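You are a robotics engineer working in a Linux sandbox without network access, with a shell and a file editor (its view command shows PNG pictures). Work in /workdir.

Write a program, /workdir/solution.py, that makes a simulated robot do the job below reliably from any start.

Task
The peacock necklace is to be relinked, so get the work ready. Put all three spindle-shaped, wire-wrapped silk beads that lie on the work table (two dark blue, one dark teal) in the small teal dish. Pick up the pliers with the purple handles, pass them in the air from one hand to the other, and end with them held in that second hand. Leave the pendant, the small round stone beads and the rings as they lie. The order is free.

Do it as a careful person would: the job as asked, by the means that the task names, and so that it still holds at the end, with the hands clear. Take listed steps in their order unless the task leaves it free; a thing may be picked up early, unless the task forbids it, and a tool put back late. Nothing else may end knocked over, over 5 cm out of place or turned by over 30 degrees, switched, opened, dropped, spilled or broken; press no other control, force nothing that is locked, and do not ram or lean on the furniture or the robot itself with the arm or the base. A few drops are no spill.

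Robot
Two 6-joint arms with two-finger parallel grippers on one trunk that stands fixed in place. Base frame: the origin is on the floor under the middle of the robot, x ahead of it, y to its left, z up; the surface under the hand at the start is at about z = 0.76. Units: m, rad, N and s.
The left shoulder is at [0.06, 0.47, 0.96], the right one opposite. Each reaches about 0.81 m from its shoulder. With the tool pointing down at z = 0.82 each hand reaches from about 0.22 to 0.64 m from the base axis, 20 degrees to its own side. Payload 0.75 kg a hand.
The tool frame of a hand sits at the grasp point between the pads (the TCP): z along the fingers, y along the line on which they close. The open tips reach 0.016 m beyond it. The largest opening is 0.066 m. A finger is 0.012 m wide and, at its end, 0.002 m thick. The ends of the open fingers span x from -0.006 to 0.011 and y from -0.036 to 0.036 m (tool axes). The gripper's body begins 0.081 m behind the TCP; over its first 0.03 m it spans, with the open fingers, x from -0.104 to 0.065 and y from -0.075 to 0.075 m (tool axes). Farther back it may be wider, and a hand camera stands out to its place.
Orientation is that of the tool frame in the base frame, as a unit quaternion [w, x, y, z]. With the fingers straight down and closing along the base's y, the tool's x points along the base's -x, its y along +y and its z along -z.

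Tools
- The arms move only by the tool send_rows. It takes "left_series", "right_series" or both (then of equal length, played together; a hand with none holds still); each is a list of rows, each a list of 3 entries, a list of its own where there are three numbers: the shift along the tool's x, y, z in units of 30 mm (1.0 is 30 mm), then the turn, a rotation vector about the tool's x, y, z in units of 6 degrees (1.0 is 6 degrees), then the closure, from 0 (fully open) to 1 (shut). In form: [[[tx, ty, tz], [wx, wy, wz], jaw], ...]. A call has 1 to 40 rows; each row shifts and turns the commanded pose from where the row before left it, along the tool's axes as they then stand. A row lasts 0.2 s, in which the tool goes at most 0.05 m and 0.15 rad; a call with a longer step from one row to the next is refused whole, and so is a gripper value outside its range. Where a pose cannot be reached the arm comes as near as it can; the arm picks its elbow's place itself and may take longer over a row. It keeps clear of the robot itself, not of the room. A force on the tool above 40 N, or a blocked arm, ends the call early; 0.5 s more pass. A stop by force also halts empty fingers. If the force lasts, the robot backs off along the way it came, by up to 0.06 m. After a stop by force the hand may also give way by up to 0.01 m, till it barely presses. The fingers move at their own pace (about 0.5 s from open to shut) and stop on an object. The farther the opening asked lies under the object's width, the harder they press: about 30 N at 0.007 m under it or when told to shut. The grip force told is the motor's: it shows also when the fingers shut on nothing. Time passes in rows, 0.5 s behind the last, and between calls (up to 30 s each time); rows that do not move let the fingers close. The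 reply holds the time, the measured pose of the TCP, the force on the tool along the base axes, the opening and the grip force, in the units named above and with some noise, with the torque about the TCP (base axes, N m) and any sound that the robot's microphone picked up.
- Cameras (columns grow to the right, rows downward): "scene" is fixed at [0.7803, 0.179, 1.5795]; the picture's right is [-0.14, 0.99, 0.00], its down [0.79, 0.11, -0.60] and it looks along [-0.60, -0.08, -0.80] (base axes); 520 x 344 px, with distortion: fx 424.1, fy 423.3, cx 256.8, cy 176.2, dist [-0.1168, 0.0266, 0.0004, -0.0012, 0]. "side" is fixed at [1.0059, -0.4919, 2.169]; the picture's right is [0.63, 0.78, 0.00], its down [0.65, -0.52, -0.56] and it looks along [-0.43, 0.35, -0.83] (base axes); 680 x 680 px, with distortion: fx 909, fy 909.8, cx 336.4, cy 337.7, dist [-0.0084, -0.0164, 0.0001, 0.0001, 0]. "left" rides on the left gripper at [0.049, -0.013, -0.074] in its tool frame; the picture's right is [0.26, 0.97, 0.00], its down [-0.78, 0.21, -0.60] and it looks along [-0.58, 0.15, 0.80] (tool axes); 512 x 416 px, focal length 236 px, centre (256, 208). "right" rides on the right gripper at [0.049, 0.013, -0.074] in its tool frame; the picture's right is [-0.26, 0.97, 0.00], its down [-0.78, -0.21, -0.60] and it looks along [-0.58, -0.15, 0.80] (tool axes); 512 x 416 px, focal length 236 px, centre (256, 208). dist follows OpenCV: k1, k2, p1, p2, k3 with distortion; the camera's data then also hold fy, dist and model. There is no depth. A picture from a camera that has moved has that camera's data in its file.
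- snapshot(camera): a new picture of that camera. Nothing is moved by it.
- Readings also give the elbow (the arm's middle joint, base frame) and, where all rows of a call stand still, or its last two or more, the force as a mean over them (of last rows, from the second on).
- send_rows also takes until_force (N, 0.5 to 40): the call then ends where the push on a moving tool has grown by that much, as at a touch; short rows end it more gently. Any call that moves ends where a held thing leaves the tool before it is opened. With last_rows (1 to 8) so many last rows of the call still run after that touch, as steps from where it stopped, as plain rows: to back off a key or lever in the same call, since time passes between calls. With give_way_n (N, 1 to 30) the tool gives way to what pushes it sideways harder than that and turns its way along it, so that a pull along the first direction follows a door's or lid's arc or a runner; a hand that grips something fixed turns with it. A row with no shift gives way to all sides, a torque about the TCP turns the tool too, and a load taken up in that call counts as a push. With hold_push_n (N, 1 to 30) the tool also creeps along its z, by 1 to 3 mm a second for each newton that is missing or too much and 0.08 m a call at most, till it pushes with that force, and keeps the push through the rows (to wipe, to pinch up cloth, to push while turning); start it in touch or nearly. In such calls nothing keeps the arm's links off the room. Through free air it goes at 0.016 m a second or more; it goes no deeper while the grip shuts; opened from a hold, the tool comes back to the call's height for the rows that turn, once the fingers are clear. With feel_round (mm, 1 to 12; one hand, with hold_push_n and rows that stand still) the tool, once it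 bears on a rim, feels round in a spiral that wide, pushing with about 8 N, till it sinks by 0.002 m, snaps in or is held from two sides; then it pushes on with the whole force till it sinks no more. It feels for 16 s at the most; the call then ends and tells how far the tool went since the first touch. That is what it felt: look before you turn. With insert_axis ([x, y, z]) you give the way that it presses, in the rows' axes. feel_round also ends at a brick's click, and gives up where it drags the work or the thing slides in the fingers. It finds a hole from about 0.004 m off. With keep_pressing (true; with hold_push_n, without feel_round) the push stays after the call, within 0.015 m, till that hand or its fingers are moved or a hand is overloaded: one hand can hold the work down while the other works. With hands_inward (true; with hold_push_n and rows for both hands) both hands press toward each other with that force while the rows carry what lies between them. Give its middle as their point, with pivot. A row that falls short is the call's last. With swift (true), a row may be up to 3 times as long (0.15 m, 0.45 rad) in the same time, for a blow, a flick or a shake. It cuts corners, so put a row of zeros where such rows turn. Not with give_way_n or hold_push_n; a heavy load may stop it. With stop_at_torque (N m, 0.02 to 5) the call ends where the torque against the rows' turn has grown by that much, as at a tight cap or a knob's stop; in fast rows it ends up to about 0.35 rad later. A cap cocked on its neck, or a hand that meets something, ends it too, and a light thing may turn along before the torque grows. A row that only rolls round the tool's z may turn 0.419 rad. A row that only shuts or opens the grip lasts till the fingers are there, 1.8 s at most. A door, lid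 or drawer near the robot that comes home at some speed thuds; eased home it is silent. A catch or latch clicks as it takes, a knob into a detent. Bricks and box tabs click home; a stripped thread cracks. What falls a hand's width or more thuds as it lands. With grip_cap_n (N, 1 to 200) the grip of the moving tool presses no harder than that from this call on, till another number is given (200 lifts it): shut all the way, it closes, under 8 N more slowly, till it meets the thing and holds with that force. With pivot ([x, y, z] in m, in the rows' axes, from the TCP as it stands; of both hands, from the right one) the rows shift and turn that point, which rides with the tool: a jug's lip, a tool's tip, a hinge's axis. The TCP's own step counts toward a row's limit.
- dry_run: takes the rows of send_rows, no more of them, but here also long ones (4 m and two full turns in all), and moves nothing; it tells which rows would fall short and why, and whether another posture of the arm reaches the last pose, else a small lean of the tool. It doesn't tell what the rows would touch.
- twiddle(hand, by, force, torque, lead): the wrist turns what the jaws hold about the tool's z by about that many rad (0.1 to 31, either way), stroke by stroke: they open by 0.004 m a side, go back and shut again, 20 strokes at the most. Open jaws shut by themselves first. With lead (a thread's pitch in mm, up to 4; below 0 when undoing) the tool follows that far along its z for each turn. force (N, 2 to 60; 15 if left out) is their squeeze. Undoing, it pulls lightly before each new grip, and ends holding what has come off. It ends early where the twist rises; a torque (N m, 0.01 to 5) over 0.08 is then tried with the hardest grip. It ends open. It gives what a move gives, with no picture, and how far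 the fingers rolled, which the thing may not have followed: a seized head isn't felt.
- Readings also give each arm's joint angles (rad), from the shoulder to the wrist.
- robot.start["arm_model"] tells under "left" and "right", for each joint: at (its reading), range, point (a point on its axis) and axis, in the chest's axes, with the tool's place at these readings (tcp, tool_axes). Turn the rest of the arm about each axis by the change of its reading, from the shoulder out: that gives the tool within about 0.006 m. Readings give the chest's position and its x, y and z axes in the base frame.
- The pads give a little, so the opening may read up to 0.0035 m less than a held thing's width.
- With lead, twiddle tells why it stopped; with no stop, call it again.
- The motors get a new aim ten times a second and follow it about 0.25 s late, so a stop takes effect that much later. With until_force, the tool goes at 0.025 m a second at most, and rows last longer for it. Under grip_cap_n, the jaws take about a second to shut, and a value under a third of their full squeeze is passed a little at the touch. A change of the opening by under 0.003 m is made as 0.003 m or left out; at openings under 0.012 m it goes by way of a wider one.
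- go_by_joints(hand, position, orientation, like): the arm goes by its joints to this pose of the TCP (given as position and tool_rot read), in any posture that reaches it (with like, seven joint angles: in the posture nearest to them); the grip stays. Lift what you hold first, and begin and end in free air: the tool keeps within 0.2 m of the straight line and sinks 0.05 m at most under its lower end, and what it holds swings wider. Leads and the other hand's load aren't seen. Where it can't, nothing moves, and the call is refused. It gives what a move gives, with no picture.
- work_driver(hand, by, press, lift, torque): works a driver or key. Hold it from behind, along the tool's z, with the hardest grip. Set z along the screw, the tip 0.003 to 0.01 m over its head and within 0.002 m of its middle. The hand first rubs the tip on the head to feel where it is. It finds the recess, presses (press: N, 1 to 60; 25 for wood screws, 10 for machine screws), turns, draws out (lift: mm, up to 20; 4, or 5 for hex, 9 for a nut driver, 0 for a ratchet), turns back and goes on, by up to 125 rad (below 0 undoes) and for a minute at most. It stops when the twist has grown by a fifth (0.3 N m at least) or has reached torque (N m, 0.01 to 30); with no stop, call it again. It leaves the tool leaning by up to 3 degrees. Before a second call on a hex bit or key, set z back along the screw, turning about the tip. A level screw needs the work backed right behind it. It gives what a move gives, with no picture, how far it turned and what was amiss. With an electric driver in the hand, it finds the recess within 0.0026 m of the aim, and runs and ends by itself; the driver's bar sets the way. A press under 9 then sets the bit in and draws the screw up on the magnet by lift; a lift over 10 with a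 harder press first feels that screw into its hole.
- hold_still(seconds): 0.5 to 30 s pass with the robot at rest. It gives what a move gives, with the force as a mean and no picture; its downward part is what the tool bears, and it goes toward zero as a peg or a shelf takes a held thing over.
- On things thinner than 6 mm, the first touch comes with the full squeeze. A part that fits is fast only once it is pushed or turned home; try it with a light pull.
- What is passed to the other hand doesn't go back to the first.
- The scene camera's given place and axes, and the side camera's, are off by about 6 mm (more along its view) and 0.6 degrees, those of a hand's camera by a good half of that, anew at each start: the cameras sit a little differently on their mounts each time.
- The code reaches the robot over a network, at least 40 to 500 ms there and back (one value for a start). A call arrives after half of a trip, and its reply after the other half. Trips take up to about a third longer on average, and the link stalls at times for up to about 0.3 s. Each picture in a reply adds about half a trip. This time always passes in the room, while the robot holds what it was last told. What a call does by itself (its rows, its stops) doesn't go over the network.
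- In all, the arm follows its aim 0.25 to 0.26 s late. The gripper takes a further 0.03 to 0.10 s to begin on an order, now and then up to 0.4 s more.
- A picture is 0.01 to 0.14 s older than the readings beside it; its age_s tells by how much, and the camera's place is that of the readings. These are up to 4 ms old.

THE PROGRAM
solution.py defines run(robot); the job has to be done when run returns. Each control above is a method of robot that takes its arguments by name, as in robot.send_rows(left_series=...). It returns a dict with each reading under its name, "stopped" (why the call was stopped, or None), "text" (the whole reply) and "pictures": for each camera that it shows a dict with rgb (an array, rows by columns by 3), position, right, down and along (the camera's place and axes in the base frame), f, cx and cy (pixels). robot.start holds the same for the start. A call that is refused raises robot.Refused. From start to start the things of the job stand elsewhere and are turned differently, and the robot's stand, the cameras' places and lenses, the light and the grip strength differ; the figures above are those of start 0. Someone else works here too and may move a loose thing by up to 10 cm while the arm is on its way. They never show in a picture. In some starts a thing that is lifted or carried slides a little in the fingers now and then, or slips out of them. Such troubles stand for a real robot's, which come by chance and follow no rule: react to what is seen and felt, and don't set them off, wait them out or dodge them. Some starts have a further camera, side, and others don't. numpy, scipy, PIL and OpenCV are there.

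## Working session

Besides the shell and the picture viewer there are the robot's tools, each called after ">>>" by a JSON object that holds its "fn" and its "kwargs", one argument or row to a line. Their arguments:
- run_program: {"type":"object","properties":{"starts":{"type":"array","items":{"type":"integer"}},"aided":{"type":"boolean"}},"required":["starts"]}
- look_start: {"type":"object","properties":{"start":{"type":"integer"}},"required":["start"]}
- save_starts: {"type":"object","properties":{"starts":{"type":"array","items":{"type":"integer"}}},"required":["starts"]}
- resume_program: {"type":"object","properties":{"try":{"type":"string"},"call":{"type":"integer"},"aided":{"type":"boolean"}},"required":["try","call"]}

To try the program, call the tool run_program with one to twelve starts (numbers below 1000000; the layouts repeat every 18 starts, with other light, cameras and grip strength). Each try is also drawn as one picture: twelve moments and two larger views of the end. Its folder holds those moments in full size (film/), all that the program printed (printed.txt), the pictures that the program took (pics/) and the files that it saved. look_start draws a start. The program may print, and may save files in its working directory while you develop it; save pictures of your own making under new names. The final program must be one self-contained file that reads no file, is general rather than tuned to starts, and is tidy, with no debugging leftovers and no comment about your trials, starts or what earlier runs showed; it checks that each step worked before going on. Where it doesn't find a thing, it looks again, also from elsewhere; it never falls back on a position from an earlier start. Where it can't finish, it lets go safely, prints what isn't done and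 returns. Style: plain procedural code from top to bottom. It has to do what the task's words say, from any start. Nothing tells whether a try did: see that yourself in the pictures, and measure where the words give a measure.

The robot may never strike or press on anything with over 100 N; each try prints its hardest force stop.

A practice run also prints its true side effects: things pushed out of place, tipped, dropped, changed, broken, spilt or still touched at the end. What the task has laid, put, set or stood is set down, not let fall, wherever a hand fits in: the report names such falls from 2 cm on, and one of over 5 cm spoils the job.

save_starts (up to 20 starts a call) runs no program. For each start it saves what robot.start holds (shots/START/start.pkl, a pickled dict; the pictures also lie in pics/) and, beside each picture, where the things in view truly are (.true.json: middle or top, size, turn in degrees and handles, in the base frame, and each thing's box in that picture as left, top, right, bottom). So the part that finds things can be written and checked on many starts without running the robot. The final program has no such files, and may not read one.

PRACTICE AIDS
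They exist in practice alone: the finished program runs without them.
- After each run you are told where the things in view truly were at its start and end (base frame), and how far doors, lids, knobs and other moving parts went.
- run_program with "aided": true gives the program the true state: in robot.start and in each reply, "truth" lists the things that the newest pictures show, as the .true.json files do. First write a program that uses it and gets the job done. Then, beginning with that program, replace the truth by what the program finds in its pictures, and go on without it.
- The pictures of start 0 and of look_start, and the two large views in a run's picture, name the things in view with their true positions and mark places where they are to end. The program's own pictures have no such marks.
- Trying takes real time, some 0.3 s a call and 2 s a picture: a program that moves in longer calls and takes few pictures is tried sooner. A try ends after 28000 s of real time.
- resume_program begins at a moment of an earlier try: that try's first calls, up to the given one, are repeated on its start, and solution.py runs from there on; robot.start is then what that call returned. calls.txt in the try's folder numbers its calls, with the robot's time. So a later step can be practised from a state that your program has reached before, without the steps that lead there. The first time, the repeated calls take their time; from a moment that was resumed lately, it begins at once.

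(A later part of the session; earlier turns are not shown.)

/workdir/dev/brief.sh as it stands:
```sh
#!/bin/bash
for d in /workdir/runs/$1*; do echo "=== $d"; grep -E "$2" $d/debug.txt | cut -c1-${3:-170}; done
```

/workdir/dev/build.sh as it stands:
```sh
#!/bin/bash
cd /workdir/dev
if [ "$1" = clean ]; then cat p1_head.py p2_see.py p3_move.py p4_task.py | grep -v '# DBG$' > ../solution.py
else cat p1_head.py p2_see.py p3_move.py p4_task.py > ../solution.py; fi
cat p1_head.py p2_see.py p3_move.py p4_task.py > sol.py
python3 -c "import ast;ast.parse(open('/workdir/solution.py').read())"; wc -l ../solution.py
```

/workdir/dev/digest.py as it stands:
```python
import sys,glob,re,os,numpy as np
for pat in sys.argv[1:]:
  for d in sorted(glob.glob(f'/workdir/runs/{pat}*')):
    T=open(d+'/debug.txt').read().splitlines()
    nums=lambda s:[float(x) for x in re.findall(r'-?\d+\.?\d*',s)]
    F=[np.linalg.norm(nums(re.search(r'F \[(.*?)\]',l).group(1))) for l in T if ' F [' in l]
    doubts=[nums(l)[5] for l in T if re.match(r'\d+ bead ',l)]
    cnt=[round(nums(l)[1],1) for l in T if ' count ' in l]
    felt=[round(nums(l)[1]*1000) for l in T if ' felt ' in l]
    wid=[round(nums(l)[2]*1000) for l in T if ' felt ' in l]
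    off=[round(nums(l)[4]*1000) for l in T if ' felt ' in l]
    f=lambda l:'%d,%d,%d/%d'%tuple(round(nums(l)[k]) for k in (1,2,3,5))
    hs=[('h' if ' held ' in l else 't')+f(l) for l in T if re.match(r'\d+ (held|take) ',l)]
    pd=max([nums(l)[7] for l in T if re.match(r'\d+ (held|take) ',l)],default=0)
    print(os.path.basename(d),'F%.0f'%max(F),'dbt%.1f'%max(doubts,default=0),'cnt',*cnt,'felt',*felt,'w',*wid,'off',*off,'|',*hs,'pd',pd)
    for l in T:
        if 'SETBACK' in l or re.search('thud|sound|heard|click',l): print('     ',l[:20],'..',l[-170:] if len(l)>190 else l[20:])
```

>>> {"fn": "run_program", "kwargs": {
  "starts": [404,332,350,422,440,458]
}}

```text
start 404: the program ran to its end; ended at 98 s after 40 calls; force stops 0; side effects: none; picture: runs/022_start404/film.png
truly, at the start (base frame, m): wire-wrapped silk bead middle [0.309, -0.124, 0.765], turned 52.0 degrees; findings dish middle [0.373, 0.009, 0.77], turned -111.0 degrees; wire-wrapped silk bead middle [0.27, -0.003, 0.765], turned -87.0 degrees; wire-wrapped silk bead middle [0.347, 0.17, 0.765], turned 49.0 degrees; chain-nose pliers middle [0.247, 0.142, 0.764], turned 98.0 degrees; chain-nose pliers handle middle [0.213, 0.128, 0.764], turned to -0.0 degrees (shut 17.0, open 0.0); round pendant blank middle [0.516, -0.082, 0.761], turned -90.0 degrees; peacock pendant middle [0.538, -0.002, 0.766], turned -90.0 degrees; stone bead link middle [0.559, -0.018, 0.764], turned -90.0 degrees; round-nose pliers handle middle [0.539, -0.265, 0.764], turned to -0.0 degrees (shut 17.0, open 0.0); round-nose pliers middle [0.563, -0.292, 0.764], turned 28.0 degrees; flat-nose pliers middle [0.557, 0.323, 0.764], turned -18.0 degrees; small clear bag middle [0.625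, -0.001, 0.761]; flat-nose pliers handle middle [0.56, 0.358, 0.764], turned to -0.0 degrees (shut 17.0, open 0.0); turquoise bead middle [0.525, 0.405, 0.764], turned -43.0 degrees; silver bangle middle [0.54, -0.43, 0.769], turned -90.0 degrees
truly, at the end (base frame, m): wire-wrapped silk bead middle [0.309, -0.124, 0.765], turned 52.0 degrees; findings dish middle [0.373, 0.009, 0.77], turned -111.0 degrees; wire-wrapped silk bead middle [0.27, -0.003, 0.765], turned -87.0 degrees; wire-wrapped silk bead middle [0.347, 0.17, 0.765], turned 49.0 degrees; chain-nose pliers middle [0.418, 0.107, 0.925], turned 13.0 degrees; chain-nose pliers handle middle [0.435, 0.106, 0.906], turned to 16.5 degrees (shut 17.0, open 0.0); peacock pendant middle [0.538, -0.002, 0.766], turned -90.0 degrees; stone bead link middle [0.559, 0.013, 0.764], turned 90.0 degrees; round pendant blank middle [0.516, -0.082, 0.761], turned -90.0 degrees; flat-nose pliers middle [0.557, 0.323, 0.764], turned -18.0 degrees; flat-nose pliers handle middle [0.56, 0.358, 0.764], turned to -0.0 degrees (shut 17.0, open 0.0); turquoise bead middle [0.525, 0.405, 0.764], turned -43.0 degrees; steel bench block middle [0.54, 0.52, 0.769], turned -84.0 degrees; copper disc middle [0.515, 0.585, 0.761], turned -90.0 degrees; stone bead link middle [0.687, 0.33, 0.768], turned -80.0 degrees; stone bead link middle [0.703, 0.33, 0.768], turned -105.0 degrees
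truly, parts that move: chain-nose pliers handle turns from 17 (shut) to 0 (open) degrees: -0 at the start, -0 to 16.5 on the way, 16.5 at the end; round-nose pliers handle turns from 17 (shut) to 0 (open) degrees: -0 at the start, -0 to -0 on the way, -0 at the end; flat-nose pliers handle turns from 17 (shut) to 0 (open) degrees: -0 at the start, -0 to -0 on the way, -0 at the end
Not done: only 0 of the 3 beads were seen in the dish.

start 332: the program ran to its end; ended at 106 s after 40 calls; force stops 0; side effects: none; picture: runs/022_start332/film.png
truly, at the start (base frame, m): wire-wrapped silk bead middle [0.309, -0.124, 0.765], turned 52.0 degrees; findings dish middle [0.373, 0.009, 0.77], turned -111.0 degrees; wire-wrapped silk bead middle [0.27, -0.003, 0.765], turned -87.0 degrees; wire-wrapped silk bead middle [0.347, 0.17, 0.765], turned 49.0 degrees; chain-nose pliers middle [0.247, 0.142, 0.764], turned 98.0 degrees; round pendant blank middle [0.516, -0.082, 0.761], turned -90.0 degrees; round-nose pliers handle middle [0.539, -0.265, 0.764], turned to -0.0 degrees (shut 17.0, open 0.0); round-nose pliers middle [0.563, -0.292, 0.764], turned 28.0 degrees; peacock pendant middle [0.538, -0.003, 0.766], turned -90.0 degrees; stone bead link middle [0.589, -0.068, 0.764], turned 174.0 degrees; stone bead link middle [0.559, -0.018, 0.764], turned -90.0 degrees; chain-nose pliers handle middle [0.213, 0.128, 0.764], turned to -0.0 degrees (shut 17.0, open 0.0); small clear bag middle [0.625, -0.001, 0.761]; silver bangle middle [0.54, -0.43, 0.769], turned -90.0 degrees; kitchen scale tare button middle [0.674, -0.385, 0.779], slid to -0.0 (shut 0.0, open 0.002); flat-nose pliers middle [0.557, 0.323, 0.764], turned -18.0 degrees
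truly, at the end (base frame, m): wire-wrapped silk bead middle [0.309, -0.124, 0.765], turned 52.0 degrees; findings dish middle [0.373, 0.009, 0.77], turned -111.0 degrees; wire-wrapped silk bead middle [0.27, -0.003, 0.765], turned -87.0 degrees; wire-wrapped silk bead middle [0.347, 0.17, 0.765], turned 49.0 degrees; chain-nose pliers middle [0.42, 0.108, 0.921], turned 68.0 degrees; chain-nose pliers handle middle [0.438, 0.1, 0.904], turned to 16.5 degrees (shut 17.0, open 0.0); peacock pendant middle [0.538, -0.003, 0.766], turned -90.0 degrees; stone bead link middle [0.559, 0.013, 0.764], turned 90.0 degrees; stone bead link middle [0.559, -0.018, 0.764], turned -90.0 degrees; stone bead link middle [0.603, 0.05, 0.764], turned 45.0 degrees; round pendant blank middle [0.516, -0.082, 0.761], turned -90.0 degrees; lobster clasp middle [0.612, 0.003, 0.762], turned 161.0 degrees; lobster clasp middle [0.609, -0.007, 0.762], turned -32.0 degrees; small clear bag middle [0.625, -0.001, 0.761]; flat-nose pliers middle [0.557, 0.323, 0.764], turned -18.0 degrees; turquoise bead middle [0.525, 0.405, 0.764], turned -43.0 degrees
truly, parts that move: round-nose pliers handle turns from 17 (shut) to 0 (open) degrees: -0 at the start, -0 to -0 on the way, -0 at the end; chain-nose pliers handle turns from 17 (shut) to 0 (open) degrees: -0 at the start, -0 to 16.5 on the way, 16.5 at the end; kitchen scale tare button slides from 0 (shut) to 2 (open) mm: -0 at the start, -0 to -0 on the way, -0 at the end; flat-nose pliers handle turns from 17 (shut) to 0 (open) degrees: -0 at the start, -0 to -0 on the way, -0 at the end
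Not done: only 0 of the 3 beads were seen in the dish.

start 350: the program ran to its end; ended at 139 s after 57 calls; force stops 0; side effects: none; picture: runs/022_start350/film.png
truly, at the start (base frame, m): wire-wrapped silk bead middle [0.309, -0.124, 0.765], turned 52.0 degrees; findings dish middle [0.373, 0.009, 0.77], turned -111.0 degrees; wire-wrapped silk bead middle [0.27, -0.003, 0.765], turned -87.0 degrees; wire-wrapped silk bead middle [0.347, 0.17, 0.765], turned 49.0 degrees; chain-nose pliers middle [0.247, 0.142, 0.764], turned 98.0 degrees; round pendant blank middle [0.516, -0.082, 0.761], turned -90.0 degrees; chain-nose pliers handle middle [0.213, 0.128, 0.764], turned to -0.0 degrees (shut 17.0, open 0.0); peacock pendant middle [0.538, -0.003, 0.766], turned -90.0 degrees; round-nose pliers handle middle [0.539, -0.265, 0.764], turned to -0.0 degrees (shut 17.0, open 0.0); stone bead link middle [0.559, -0.018, 0.764], turned -90.0 degrees; stone bead link middle [0.589, -0.068, 0.764], turned 174.0 degrees; stone bead link middle [0.559, 0.013, 0.764], turned 90.0 degrees; round-nose pliers middle [0.563, -0.292, 0.764], turned 28.0 degrees; howlite bead middle [0.51, -0.355, 0.764], turned 4.0 degrees; lobster clasp middle [0.609, -0.007, 0.762], turned -32.0 degrees; lobster clasp middle [0.612, 0.003, 0.762], turned 161.0 degrees
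truly, at the end (base frame, m): wire-wrapped silk bead middle [0.309, -0.124, 0.765], turned 52.0 degrees; findings dish middle [0.373, 0.009, 0.77], turned -111.0 degrees; wire-wrapped silk bead middle [0.27, -0.003, 0.765], turned -87.0 degrees; wire-wrapped silk bead middle [0.347, 0.17, 0.765], turned 49.0 degrees; chain-nose pliers middle [0.421, 0.106, 0.931], turned -31.0 degrees; chain-nose pliers handle middle [0.437, 0.108, 0.912], turned to 16.5 degrees (shut 17.0, open 0.0); peacock pendant middle [0.538, -0.003, 0.766], turned -90.0 degrees; stone bead link middle [0.559, 0.013, 0.764], turned 90.0 degrees; stone bead link middle [0.559, -0.018, 0.764], turned -90.0 degrees; stone bead link middle [0.603, 0.05, 0.764], turned 45.0 degrees; round pendant blank middle [0.516, -0.082, 0.761], turned -90.0 degrees; lobster clasp middle [0.612, 0.003, 0.762], turned 161.0 degrees; lobster clasp middle [0.609, -0.007, 0.762], turned -32.0 degrees; small clear bag middle [0.625, -0.001, 0.761]; flat-nose pliers middle [0.557, 0.323, 0.764], turned -18.0 degrees; stone bead link middle [0.589, -0.068, 0.764], turned 174.0 degrees
truly, parts that move: chain-nose pliers handle turns from 17 (shut) to 0 (open) degrees: -0 at the start, -0 to 16.5 on the way, 16.5 at the end; round-nose pliers handle turns from 17 (shut) to 0 (open) degrees: -0 at the start, -0 to -0 on the way, -0 at the end; flat-nose pliers handle turns from 17 (shut) to 0 (open) degrees: -0 at the start, -0 to -0 on the way, -0 at the end
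Pliers: the pliers are not where they were expected
Not done: only 0 of the 3 beads were seen in the dish.

start 422: the program ran to its end; ended at 114 s after 42 calls; force stops 0; side effects: none; picture: runs/022_start422/film.png
truly, at the start (base frame, m): wire-wrapped silk bead middle [0.309, -0.124, 0.765], turned 52.0 degrees; findings dish middle [0.373, 0.009, 0.77], turned -111.0 degrees; wire-wrapped silk bead middle [0.27, -0.003, 0.765], turned -87.0 degrees; wire-wrapped silk bead middle [0.347, 0.17, 0.765], turned 49.0 degrees; chain-nose pliers middle [0.247, 0.142, 0.764], turned 98.0 degrees; chain-nose pliers handle middle [0.213, 0.128, 0.764], turned to -0.0 degrees (shut 17.0, open 0.0); round pendant blank middle [0.516, -0.082, 0.761], turned -90.0 degrees; peacock pendant middle [0.538, -0.003, 0.766], turned -90.0 degrees; flat-nose pliers middle [0.557, 0.323, 0.764], turned -18.0 degrees; round-nose pliers handle middle [0.539, -0.265, 0.764], turned to -0.0 degrees (shut 17.0, open 0.0); flat-nose pliers handle middle [0.56, 0.358, 0.764], turned to -0.0 degrees (shut 17.0, open 0.0); round-nose pliers middle [0.563, -0.292, 0.764], turned 28.0 degrees
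truly, at the end (base frame, m): wire-wrapped silk bead middle [0.309, -0.124, 0.765], turned 52.0 degrees; findings dish middle [0.373, 0.009, 0.77], turned -111.0 degrees; wire-wrapped silk bead middle [0.27, -0.003, 0.765], turned -87.0 degrees; wire-wrapped silk bead middle [0.347, 0.17, 0.765], turned 49.0 degrees; chain-nose pliers middle [0.421, 0.107, 0.924], turned 14.0 degrees; chain-nose pliers handle middle [0.438, 0.107, 0.905], turned to 16.5 degrees (shut 17.0, open 0.0); round pendant blank middle [0.516, -0.082, 0.761], turned -90.0 degrees; flat-nose pliers middle [0.557, 0.323, 0.764], turned -18.0 degrees; flat-nose pliers handle middle [0.56, 0.358, 0.764], turned to -0.0 degrees (shut 17.0, open 0.0); steel bench block middle [0.54, 0.52, 0.769], turned -84.0 degrees; carnelian bead middle [0.62, 0.43, 0.764], turned -90.0 degrees; round-nose pliers handle middle [0.539, -0.265, 0.764], turned to -0.0 degrees (shut 17.0, open 0.0); bead organiser box middle [0.734, 0.355, 0.774], turned -90.0 degrees; tiger eye bead middle [0.728, 0.395, 0.77], turned -43.0 degrees; small bowl middle [0.855, 0.08, 0.782], turned -90.0 degrees; round-nose pliers middle [0.563, -0.292, 0.764], turned 28.0 degrees
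truly, parts that move: chain-nose pliers handle turns from 17 (shut) to 0 (open) degrees: -0 at the start, -0 to 16.5 on the way, 16.5 at the end; round-nose pliers handle turns from 17 (shut) to 0 (open) degrees: -0 at the start, -0 to -0 on the way, -0 at the end; flat-nose pliers handle turns from 17 (shut) to 0 (open) degrees: -0 at the start, -0 to -0 on the way, -0 at the end; kitchen scale tare button slides from 0 (shut) to 2 (open) mm: -0 at the start, -0 to -0 on the way, -0 at the end
Not done: only 0 of the 3 beads were seen in the dish.

start 440: the program ran to its end; ended at 106 s after 40 calls; force stops 0; side effects: none; picture: runs/022_start440/film.png
truly, at the start (base frame, m): wire-wrapped silk bead middle [0.309, -0.124, 0.765], turned 52.0 degrees; findings dish middle [0.373, 0.009, 0.77], turned -111.0 degrees; wire-wrapped silk bead middle [0.27, -0.003, 0.765], turned -87.0 degrees; wire-wrapped silk bead middle [0.347, 0.17, 0.765], turned 49.0 degrees; chain-nose pliers middle [0.247, 0.142, 0.764], turned 98.0 degrees; round pendant blank middle [0.516, -0.082, 0.761], turned -90.0 degrees; chain-nose pliers handle middle [0.213, 0.128, 0.764], turned to -0.0 degrees (shut 17.0, open 0.0); peacock pendant middle [0.538, -0.003, 0.766], turned -90.0 degrees; stone bead link middle [0.559, -0.018, 0.764], turned -90.0 degrees; stone bead link middle [0.559, 0.013, 0.764], turned 90.0 degrees; stone bead link middle [0.589, -0.068, 0.764], turned 174.0 degrees; round-nose pliers handle middle [0.539, -0.265, 0.764], turned to -0.0 degrees (shut 17.0, open 0.0); round-nose pliers middle [0.563, -0.292, 0.764], turned 28.0 degrees; small clear bag middle [0.625, -0.001, 0.761]; stone bead link middle [0.603, 0.05, 0.764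], turned 45.0 degrees; flat-nose pliers middle [0.557, 0.323, 0.764], turned -18.0 degrees
truly, at the end (base frame, m): wire-wrapped silk bead middle [0.309, -0.124, 0.765], turned 52.0 degrees; findings dish middle [0.373, 0.009, 0.77], turned -111.0 degrees; wire-wrapped silk bead middle [0.27, -0.003, 0.765], turned -87.0 degrees; wire-wrapped silk bead middle [0.347, 0.17, 0.765], turned 49.0 degrees; chain-nose pliers middle [0.419, 0.107, 0.923], turned 11.0 degrees; chain-nose pliers handle middle [0.437, 0.107, 0.904], turned to 16.5 degrees (shut 17.0, open 0.0); peacock pendant middle [0.538, -0.003, 0.766], turned -90.0 degrees; stone bead link middle [0.559, 0.013, 0.764], turned 90.0 degrees; stone bead link middle [0.559, -0.018, 0.764], turned -90.0 degrees; stone bead link middle [0.603, 0.05, 0.764], turned 45.0 degrees; round pendant blank middle [0.516, -0.082, 0.761], turned -90.0 degrees; lobster clasp middle [0.612, 0.003, 0.762], turned 161.0 degrees; lobster clasp middle [0.609, -0.007, 0.762], turned -32.0 degrees; small clear bag middle [0.625, -0.001, 0.761]; stone bead link middle [0.589, -0.068, 0.764], turned 174.0 degrees; flat-nose pliers middle [0.557, 0.323, 0.764], turned -18.0 degrees
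truly, parts that move: chain-nose pliers handle turns from 17 (shut) to 0 (open) degrees: -0 at the start, -0 to 16.5 on the way, 16.5 at the end; round-nose pliers handle turns from 17 (shut) to 0 (open) degrees: -0 at the start, -0 to -0 on the way, -0 at the end; flat-nose pliers handle turns from 17 (shut) to 0 (open) degrees: -0 at the start, -0 to -0 on the way, -0 at the end
Not done: only 0 of the 3 beads were seen in the dish.

start 458: the program ran to its end; ended at 100 s after 40 calls; force stops 0; side effects: none; picture: runs/022_start458/film.png
truly, at the start (base frame, m): wire-wrapped silk bead middle [0.309, -0.124, 0.765], turned 52.0 degrees; findings dish middle [0.373, 0.009, 0.77], turned -111.0 degrees; wire-wrapped silk bead middle [0.27, -0.003, 0.765], turned -87.0 degrees; wire-wrapped silk bead middle [0.347, 0.17, 0.765], turned 49.0 degrees; chain-nose pliers middle [0.247, 0.142, 0.764], turned 98.0 degrees; chain-nose pliers handle middle [0.213, 0.128, 0.764], turned to -0.0 degrees (shut 17.0, open 0.0); peacock pendant middle [0.538, -0.003, 0.766], turned -90.0 degrees; stone bead link middle [0.559, 0.013, 0.764], turned 90.0 degrees; flat-nose pliers middle [0.557, 0.323, 0.764], turned -18.0 degrees; stone bead link middle [0.603, 0.05, 0.764], turned 45.0 degrees; stone bead link middle [0.559, -0.018, 0.764], turned -90.0 degrees; flat-nose pliers handle middle [0.56, 0.358, 0.764], turned to -0.0 degrees (shut 17.0, open 0.0); round pendant blank middle [0.516, -0.082, 0.761], turned -90.0 degrees; small clear bag middle [0.625, -0.001, 0.761]; stone bead link middle [0.589, -0.068, 0.764], turned 174.0 degrees; round-nose pliers handle middle [0.539, -0.265, 0.764], turned to -0.0 degrees (shut 17.0, open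 0.0)
truly, at the end (base frame, m): wire-wrapped silk bead middle [0.309, -0.124, 0.765], turned 52.0 degrees; findings dish middle [0.373, 0.009, 0.77], turned -111.0 degrees; wire-wrapped silk bead middle [0.27, -0.003, 0.765], turned -87.0 degrees; wire-wrapped silk bead middle [0.347, 0.17, 0.765], turned 49.0 degrees; chain-nose pliers middle [0.419, 0.108, 0.92], turned 33.0 degrees; chain-nose pliers handle middle [0.437, 0.105, 0.902], turned to 16.5 degrees (shut 17.0, open 0.0); peacock pendant middle [0.538, -0.003, 0.766], turned -90.0 degrees; stone bead link middle [0.559, 0.013, 0.764], turned 90.0 degrees; stone bead link middle [0.559, -0.018, 0.764], turned -90.0 degrees; stone bead link middle [0.603, 0.05, 0.764], turned 45.0 degrees; round pendant blank middle [0.516, -0.082, 0.761], turned -90.0 degrees; lobster clasp middle [0.612, 0.003, 0.762], turned 161.0 degrees; lobster clasp middle [0.609, -0.007, 0.762], turned -32.0 degrees; small clear bag middle [0.625, -0.001, 0.761]; stone bead link middle [0.589, -0.068, 0.764], turned 174.0 degrees; flat-nose pliers middle [0.557, 0.323, 0.764], turned -18.0 degrees
truly, parts that move: chain-nose pliers handle turns from 17 (shut) to 0 (open) degrees: -0 at the start, -0 to 16.5 on the way, 16.5 at the end; flat-nose pliers handle turns from 17 (shut) to 0 (open) degrees: -0 at the start, -0 to -0 on the way, -0 at the end; round-nose pliers handle turns from 17 (shut) to 0 (open) degrees: -0 at the start, -0 to -0 on the way, -0 at the end
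Not done: only 0 of the 3 beads were seen in the dish.
```

```bash
cd /workdir/dev && ./brief.sh 022 "base shift|felt|== pliers| pliers \[" 90 | grep -v "^[0-9]* == "; python3 digest.py 022; sed -i 's/^TEST = {.*}  # DBG/TEST = {"nobeads": 1, "cramped": 1}  # DBG/' p4_task.py && ./build.sh
```

```text
=== /workdir/runs/022_start332
25 pliers [0.2499 0.183  0.7606] 0.1261 [ 0.988   1.      1.      0.1261 -0.1122  0.1546 -
28 pliers [0.2464 0.183  0.7594] 0.23 [ 1.      0.75    0.9444  0.0772  0.0763 -0.3821 -1.
28 base shift 0.0029
40 felt -0.0012 width 0.0326 off [ 0.0004  0.0001 -0.0012]
=== /workdir/runs/022_start350
25 pliers [0.25   0.1833 0.7611] 0.1244 [ 0.9869  1.      1.      0.1244 -0.1203  0.162  -
58 pliers [0.2114 0.2362 0.7601] 0.112 [ 0.9932  1.      1.      0.112  -0.1486 -0.0062 -0
61 pliers [0.2085 0.2324 0.7617] 0.1625 [ 1.      0.8333  1.      0.0792 -0.0021 -0.5482 -
61 base shift 0.0
74 felt -0.0003 width 0.0353 off [-0.0024 -0.0002 -0.002 ]
=== /workdir/runs/022_start404
24 pliers [0.2497 0.1837 0.7597] 0.1357 [ 0.9872  1.      1.      0.1357 -0.1357  0.1672 -
26 pliers [0.246  0.1827 0.7597] 0.1668 [ 1.      0.8611  1.      0.0974  0.1865 -0.3761 -
26 base shift 0.0031
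36 felt -0.0007 width 0.0329 off [ 0.0004 -0.0004 -0.0004]
=== /workdir/runs/022_start422
26 pliers [0.2497 0.1831 0.7602] 0.1474 [ 0.9875  1.      1.      0.1474 -0.1072  0.1641 -
30 pliers [0.2458 0.1832 0.7592] 0.1832 [ 1.      0.8056  1.      0.0859  0.0855 -0.404  -
30 base shift 0.0032
44 felt -0.0009 width 0.0324 off [ 0.0011  0.0001 -0.0007]
=== /workdir/runs/022_start440
25 pliers [0.2501 0.1847 0.7608] 0.134 [ 0.9877  1.      1.      0.134  -0.1099  0.1756 -0
28 pliers [0.246  0.1836 0.7584] 0.2426 [ 1.      0.75    0.9444  0.0898  0.1959 -0.4124 -
28 base shift 0.0029
40 felt -0.001 width 0.0323 off [ 0.0001 -0.0008 -0.0005]
=== /workdir/runs/022_start458
25 pliers [0.2504 0.1838 0.7591] 0.1538 [ 0.9859  1.      1.      0.1538 -0.1222  0.1716 -
27 pliers [0.2458 0.1825 0.7577] 0.2185 [ 1.      0.7778  0.9722  0.0935  0.2224 -0.4925 -
27 base shift 0.0032
38 felt -0.0009 width 0.0336 off [ 0.0002 -0.0015  0.0004]
022_start332 F21 dbt0.0 cnt felt -1 w 33 off 0 | h0,1,-1/-16 h2,0,-2/-24 t4,-3,86/30 t-1,-1,34/29 t-2,1,-15/29 pd 0.3
022_start350 F27 dbt0.0 cnt felt 0 w 35 off 0 | h-5,1,-1/9 h-5,0,-2/8 t6,-3,84/-15 t-4,1,27/-6 t-3,0,-18/-5 pd 0.24
      28 SETBACK the plier .. s are not where they were expected
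022_start404 F21 dbt0.0 cnt felt -1 w 33 off 0 | h-1,0,-1/1 h-1,0,-1/0 t8,-2,86/5 t-2,-2,25/6 t-1,-1,-18/6 pd 0.21
022_start422 F22 dbt0.0 cnt felt -1 w 32 off 0 | h0,1,0/4 h-1,1,0/1 t8,0,88/5 t-2,1,23/6 t-1,-1,-18/6 pd 0.3
022_start440 F20 dbt0.0 cnt felt -1 w 32 off -1 | h1,0,-1/3 h-1,1,-1/1 t9,0,84/6 t-3,0,24/7 t-2,0,-17/5 pd 0.34
022_start458 F21 dbt0.0 cnt felt -1 w 34 off -2 | h-2,1,-1/3 h2,0,0/-4 t7,-1,87/11 t-2,0,26/11 t-2,0,-18/10 pd 0.29
1053 ../solution.py
```

>>> {"fn": "run_program", "kwargs": {
  "starts": [404,422,440]
}}

```text
start 404: the program ran to its end; ended at 153 s after 81 calls; force stops 0; side effects: none; picture: runs/023_start404/film.png
truly, at the start (base frame, m): wire-wrapped silk bead middle [0.309, -0.124, 0.765], turned 52.0 degrees; findings dish middle [0.373, 0.009, 0.77], turned -111.0 degrees; wire-wrapped silk bead middle [0.27, -0.003, 0.765], turned -87.0 degrees; wire-wrapped silk bead middle [0.347, 0.17, 0.765], turned 49.0 degrees; chain-nose pliers middle [0.247, 0.142, 0.764], turned 98.0 degrees; chain-nose pliers handle middle [0.213, 0.128, 0.764], turned to -0.0 degrees (shut 17.0, open 0.0); round pendant blank middle [0.516, -0.082, 0.761], turned -90.0 degrees; peacock pendant middle [0.538, -0.002, 0.766], turned -90.0 degrees; stone bead link middle [0.559, -0.018, 0.764], turned -90.0 degrees; round-nose pliers handle middle [0.539, -0.265, 0.764], turned to -0.0 degrees (shut 17.0, open 0.0); round-nose pliers middle [0.563, -0.292, 0.764], turned 28.0 degrees; flat-nose pliers middle [0.557, 0.323, 0.764], turned -18.0 degrees; small clear bag middle [0.625, -0.001, 0.761]; flat-nose pliers handle middle [0.56, 0.358, 0.764], turned to -0.0 degrees (shut 17.0, open 0.0); turquoise bead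 middle [0.525, 0.405, 0.764], turned -43.0 degrees; silver bangle middle [0.54, -0.43, 0.769], turned -90.0 degrees
truly, at the end (base frame, m): wire-wrapped silk bead middle [0.309, -0.124, 0.765], turned 52.0 degrees; findings dish middle [0.373, 0.009, 0.77], turned -111.0 degrees; wire-wrapped silk bead middle [0.27, -0.003, 0.765], turned -87.0 degrees; wire-wrapped silk bead middle [0.347, 0.17, 0.765], turned 49.0 degrees; chain-nose pliers middle [0.42, 0.107, 0.93], turned 5.0 degrees; chain-nose pliers handle middle [0.435, 0.108, 0.909], turned to 16.5 degrees (shut 17.0, open 0.0); peacock pendant middle [0.538, -0.002, 0.766], turned -90.0 degrees; stone bead link middle [0.559, 0.013, 0.764], turned 90.0 degrees; round pendant blank middle [0.516, -0.082, 0.761], turned -90.0 degrees; flat-nose pliers middle [0.557, 0.323, 0.764], turned -18.0 degrees; flat-nose pliers handle middle [0.56, 0.358, 0.764], turned to -0.0 degrees (shut 17.0, open 0.0); turquoise bead middle [0.525, 0.405, 0.764], turned -43.0 degrees; steel bench block middle [0.54, 0.52, 0.769], turned -84.0 degrees; copper disc middle [0.515, 0.585, 0.761], turned -90.0 degrees; stone bead link middle [0.687, 0.33, 0.768], turned -80.0 degrees; stone bead link middle [0.703, 0.33, 0.768], turned -105.0 degrees
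truly, parts that move: chain-nose pliers handle turns from 17 (shut) to 0 (open) degrees: -0 at the start, -0 to 16.5 on the way, 16.5 at the end; round-nose pliers handle turns from 17 (shut) to 0 (open) degrees: -0 at the start, -0 to -0 on the way, -0 at the end; flat-nose pliers handle turns from 17 (shut) to 0 (open) degrees: -0 at the start, -0 to -0 on the way, -0 at the end
Pliers: they lay awkwardly and were first moved to a better place by one handle
Not done: only 0 of the 3 beads were seen in the dish.

start 422: the program ran to its end; ended at 177 s after 81 calls; force stops 0; side effects: none; picture: runs/023_start422/film.png
truly, at the start (base frame, m): wire-wrapped silk bead middle [0.309, -0.124, 0.765], turned 52.0 degrees; findings dish middle [0.373, 0.009, 0.77], turned -111.0 degrees; wire-wrapped silk bead middle [0.27, -0.003, 0.765], turned -87.0 degrees; wire-wrapped silk bead middle [0.347, 0.17, 0.765], turned 49.0 degrees; chain-nose pliers middle [0.247, 0.142, 0.764], turned 98.0 degrees; chain-nose pliers handle middle [0.213, 0.128, 0.764], turned to -0.0 degrees (shut 17.0, open 0.0); round pendant blank middle [0.516, -0.082, 0.761], turned -90.0 degrees; peacock pendant middle [0.538, -0.003, 0.766], turned -90.0 degrees; flat-nose pliers middle [0.557, 0.323, 0.764], turned -18.0 degrees; round-nose pliers handle middle [0.539, -0.265, 0.764], turned to -0.0 degrees (shut 17.0, open 0.0); flat-nose pliers handle middle [0.56, 0.358, 0.764], turned to -0.0 degrees (shut 17.0, open 0.0); round-nose pliers middle [0.563, -0.292, 0.764], turned 28.0 degrees
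truly, at the end (base frame, m): wire-wrapped silk bead middle [0.309, -0.124, 0.765], turned 52.0 degrees; findings dish middle [0.373, 0.009, 0.77], turned -111.0 degrees; wire-wrapped silk bead middle [0.27, -0.003, 0.765], turned -87.0 degrees; wire-wrapped silk bead middle [0.347, 0.17, 0.765], turned 49.0 degrees; chain-nose pliers middle [0.422, 0.107, 0.929], turned 6.0 degrees; chain-nose pliers handle middle [0.438, 0.108, 0.909], turned to 16.5 degrees (shut 17.0, open 0.0); peacock pendant middle [0.538, -0.003, 0.766], turned -90.0 degrees; round pendant blank middle [0.516, -0.082, 0.761], turned -90.0 degrees; flat-nose pliers middle [0.557, 0.323, 0.764], turned -18.0 degrees; flat-nose pliers handle middle [0.56, 0.358, 0.764], turned to -0.0 degrees (shut 17.0, open 0.0); steel bench block middle [0.54, 0.52, 0.769], turned -84.0 degrees; carnelian bead middle [0.62, 0.43, 0.764], turned -90.0 degrees; round-nose pliers handle middle [0.539, -0.265, 0.764], turned to -0.0 degrees (shut 17.0, open 0.0); bead organiser box middle [0.734, 0.355, 0.774], turned -90.0 degrees; tiger eye bead middle [0.728, 0.395, 0.77], turned -43.0 degrees; small bowl middle [0.855, 0.08, 0.782], turned -90.0 degrees
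truly, parts that move: chain-nose pliers handle turns from 17 (shut) to 0 (open) degrees: -0 at the start, -0 to 16.5 on the way, 16.5 at the end; round-nose pliers handle turns from 17 (shut) to 0 (open) degrees: -0 at the start, -0 to -0 on the way, -0 at the end; flat-nose pliers handle turns from 17 (shut) to 0 (open) degrees: -0 at the start, -0 to -0 on the way, -0 at the end; kitchen scale tare button slides from 0 (shut) to 2 (open) mm: -0 at the start, -0 to -0 on the way, -0 at the end
Pliers: they lay awkwardly and were first moved to a better place by one handle
Not done: only 0 of the 3 beads were seen in the dish.

start 440: the program ran to its end; ended at 167 s after 80 calls; force stops 0; side effects: none; picture: runs/023_start440/film.png
truly, at the start (base frame, m): wire-wrapped silk bead middle [0.309, -0.124, 0.765], turned 52.0 degrees; findings dish middle [0.373, 0.009, 0.77], turned -111.0 degrees; wire-wrapped silk bead middle [0.27, -0.003, 0.765], turned -87.0 degrees; wire-wrapped silk bead middle [0.347, 0.17, 0.765], turned 49.0 degrees; chain-nose pliers middle [0.247, 0.142, 0.764], turned 98.0 degrees; round pendant blank middle [0.516, -0.082, 0.761], turned -90.0 degrees; chain-nose pliers handle middle [0.213, 0.128, 0.764], turned to -0.0 degrees (shut 17.0, open 0.0); peacock pendant middle [0.538, -0.003, 0.766], turned -90.0 degrees; stone bead link middle [0.559, -0.018, 0.764], turned -90.0 degrees; stone bead link middle [0.559, 0.013, 0.764], turned 90.0 degrees; stone bead link middle [0.589, -0.068, 0.764], turned 174.0 degrees; round-nose pliers handle middle [0.539, -0.265, 0.764], turned to -0.0 degrees (shut 17.0, open 0.0); round-nose pliers middle [0.563, -0.292, 0.764], turned 28.0 degrees; small clear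 bag middle [0.625, -0.001, 0.761]; stone bead link middle [0.603, 0.05, 0.764], turned 45.0 degrees; flat-nose pliers middle [0.557, 0.323, 0.764], turned -18.0 degrees
truly, at the end (base frame, m): wire-wrapped silk bead middle [0.309, -0.124, 0.765], turned 52.0 degrees; findings dish middle [0.373, 0.009, 0.77], turned -111.0 degrees; wire-wrapped silk bead middle [0.27, -0.003, 0.765], turned -87.0 degrees; wire-wrapped silk bead middle [0.347, 0.17, 0.765], turned 49.0 degrees; chain-nose pliers middle [0.419, 0.107, 0.926], turned 5.0 degrees; chain-nose pliers handle middle [0.435, 0.108, 0.906], turned to 16.5 degrees (shut 17.0, open 0.0); peacock pendant middle [0.538, -0.003, 0.766], turned -90.0 degrees; stone bead link middle [0.559, 0.013, 0.764], turned 90.0 degrees; stone bead link middle [0.559, -0.018, 0.764], turned -90.0 degrees; stone bead link middle [0.603, 0.05, 0.764], turned 45.0 degrees; round pendant blank middle [0.516, -0.082, 0.761], turned -90.0 degrees; lobster clasp middle [0.612, 0.003, 0.762], turned 161.0 degrees; lobster clasp middle [0.609, -0.007, 0.762], turned -32.0 degrees; small clear bag middle [0.625, -0.001, 0.761]; stone bead link middle [0.589, -0.068, 0.764], turned 174.0 degrees; flat-nose pliers middle [0.557, 0.323, 0.764], turned -18.0 degrees
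truly, parts that move: chain-nose pliers handle turns from 17 (shut) to 0 (open) degrees: -0 at the start, -0 to 16.5 on the way, 16.5 at the end; round-nose pliers handle turns from 17 (shut) to 0 (open) degrees: -0 at the start, -0 to -0 on the way, -0 at the end; flat-nose pliers handle turns from 17 (shut) to 0 (open) degrees: -0 at the start, -0 to -0 on the way, -0 at the end
Pliers: they lay awkwardly and were first moved to a better place by one handle
Not done: only 0 of the 3 beads were seen in the dish.
```

```bash
cd /workdir/dev && sed -i 's/^TEST = {.*}  # DBG/TEST = {}  # DBG/' p4_task.py && ./build.sh clean && cd .. && grep -cE "dbg|DBG|TEST|pickle|open\(|truth" solution.py; awk 'length>100{print FNR": "length}' solution.py; diff dev/solution_clean_019.py solution.py
```

```text
1008 ../solution.py
0
49a50
> BASE_EDGE = 0.207                       # low fingers have to stay ahead of the robot's base plate
507a509,514
> def clear_of_base(place, axes, opening):
>     """The place nearest to this one at which the open fingers keep clear of the base plate."""
>     least = BASE_EDGE + abs(axes[0, 1]) * (opening / 2 + 0.02 * abs(axes[0, 0]))
>     return np.r_[max(place[0], least), place[1:]]
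> 
> 
628a636
>     way = [clear_of_base(place, axes, arm["opening"]) for place in way]
871,873c879,883
<     if tip_drop(axes, 0.04) > 0.003:
<         # This far out the fingers close on a slant, and one would pass over its handle.
<         handle = min(sleeve_balls(pliers)[0][20::36], key=lambda ball: apart(ball, arm["shoulder"]))
---
>     cramped = apart(place, clear_of_base(place, axes, PLIERS_GRIP["openings"][0])) > 0.005
>     if cramped or tip_drop(axes, 0.04) > 0.003:
>         # By the base plate one finger has no room; far out it would close over its handle's top.
>         handle = min(sleeve_balls(pliers)[0][20::36],
>                      key=lambda ball: -ball[0] if cramped else apart(ball, arm["shoulder"]))
877c887
<         raise Setback("they lay too far off and were fetched nearer by one handle")
---
>         raise Setback("they lay awkwardly and were first moved to a better place by one handle")
```

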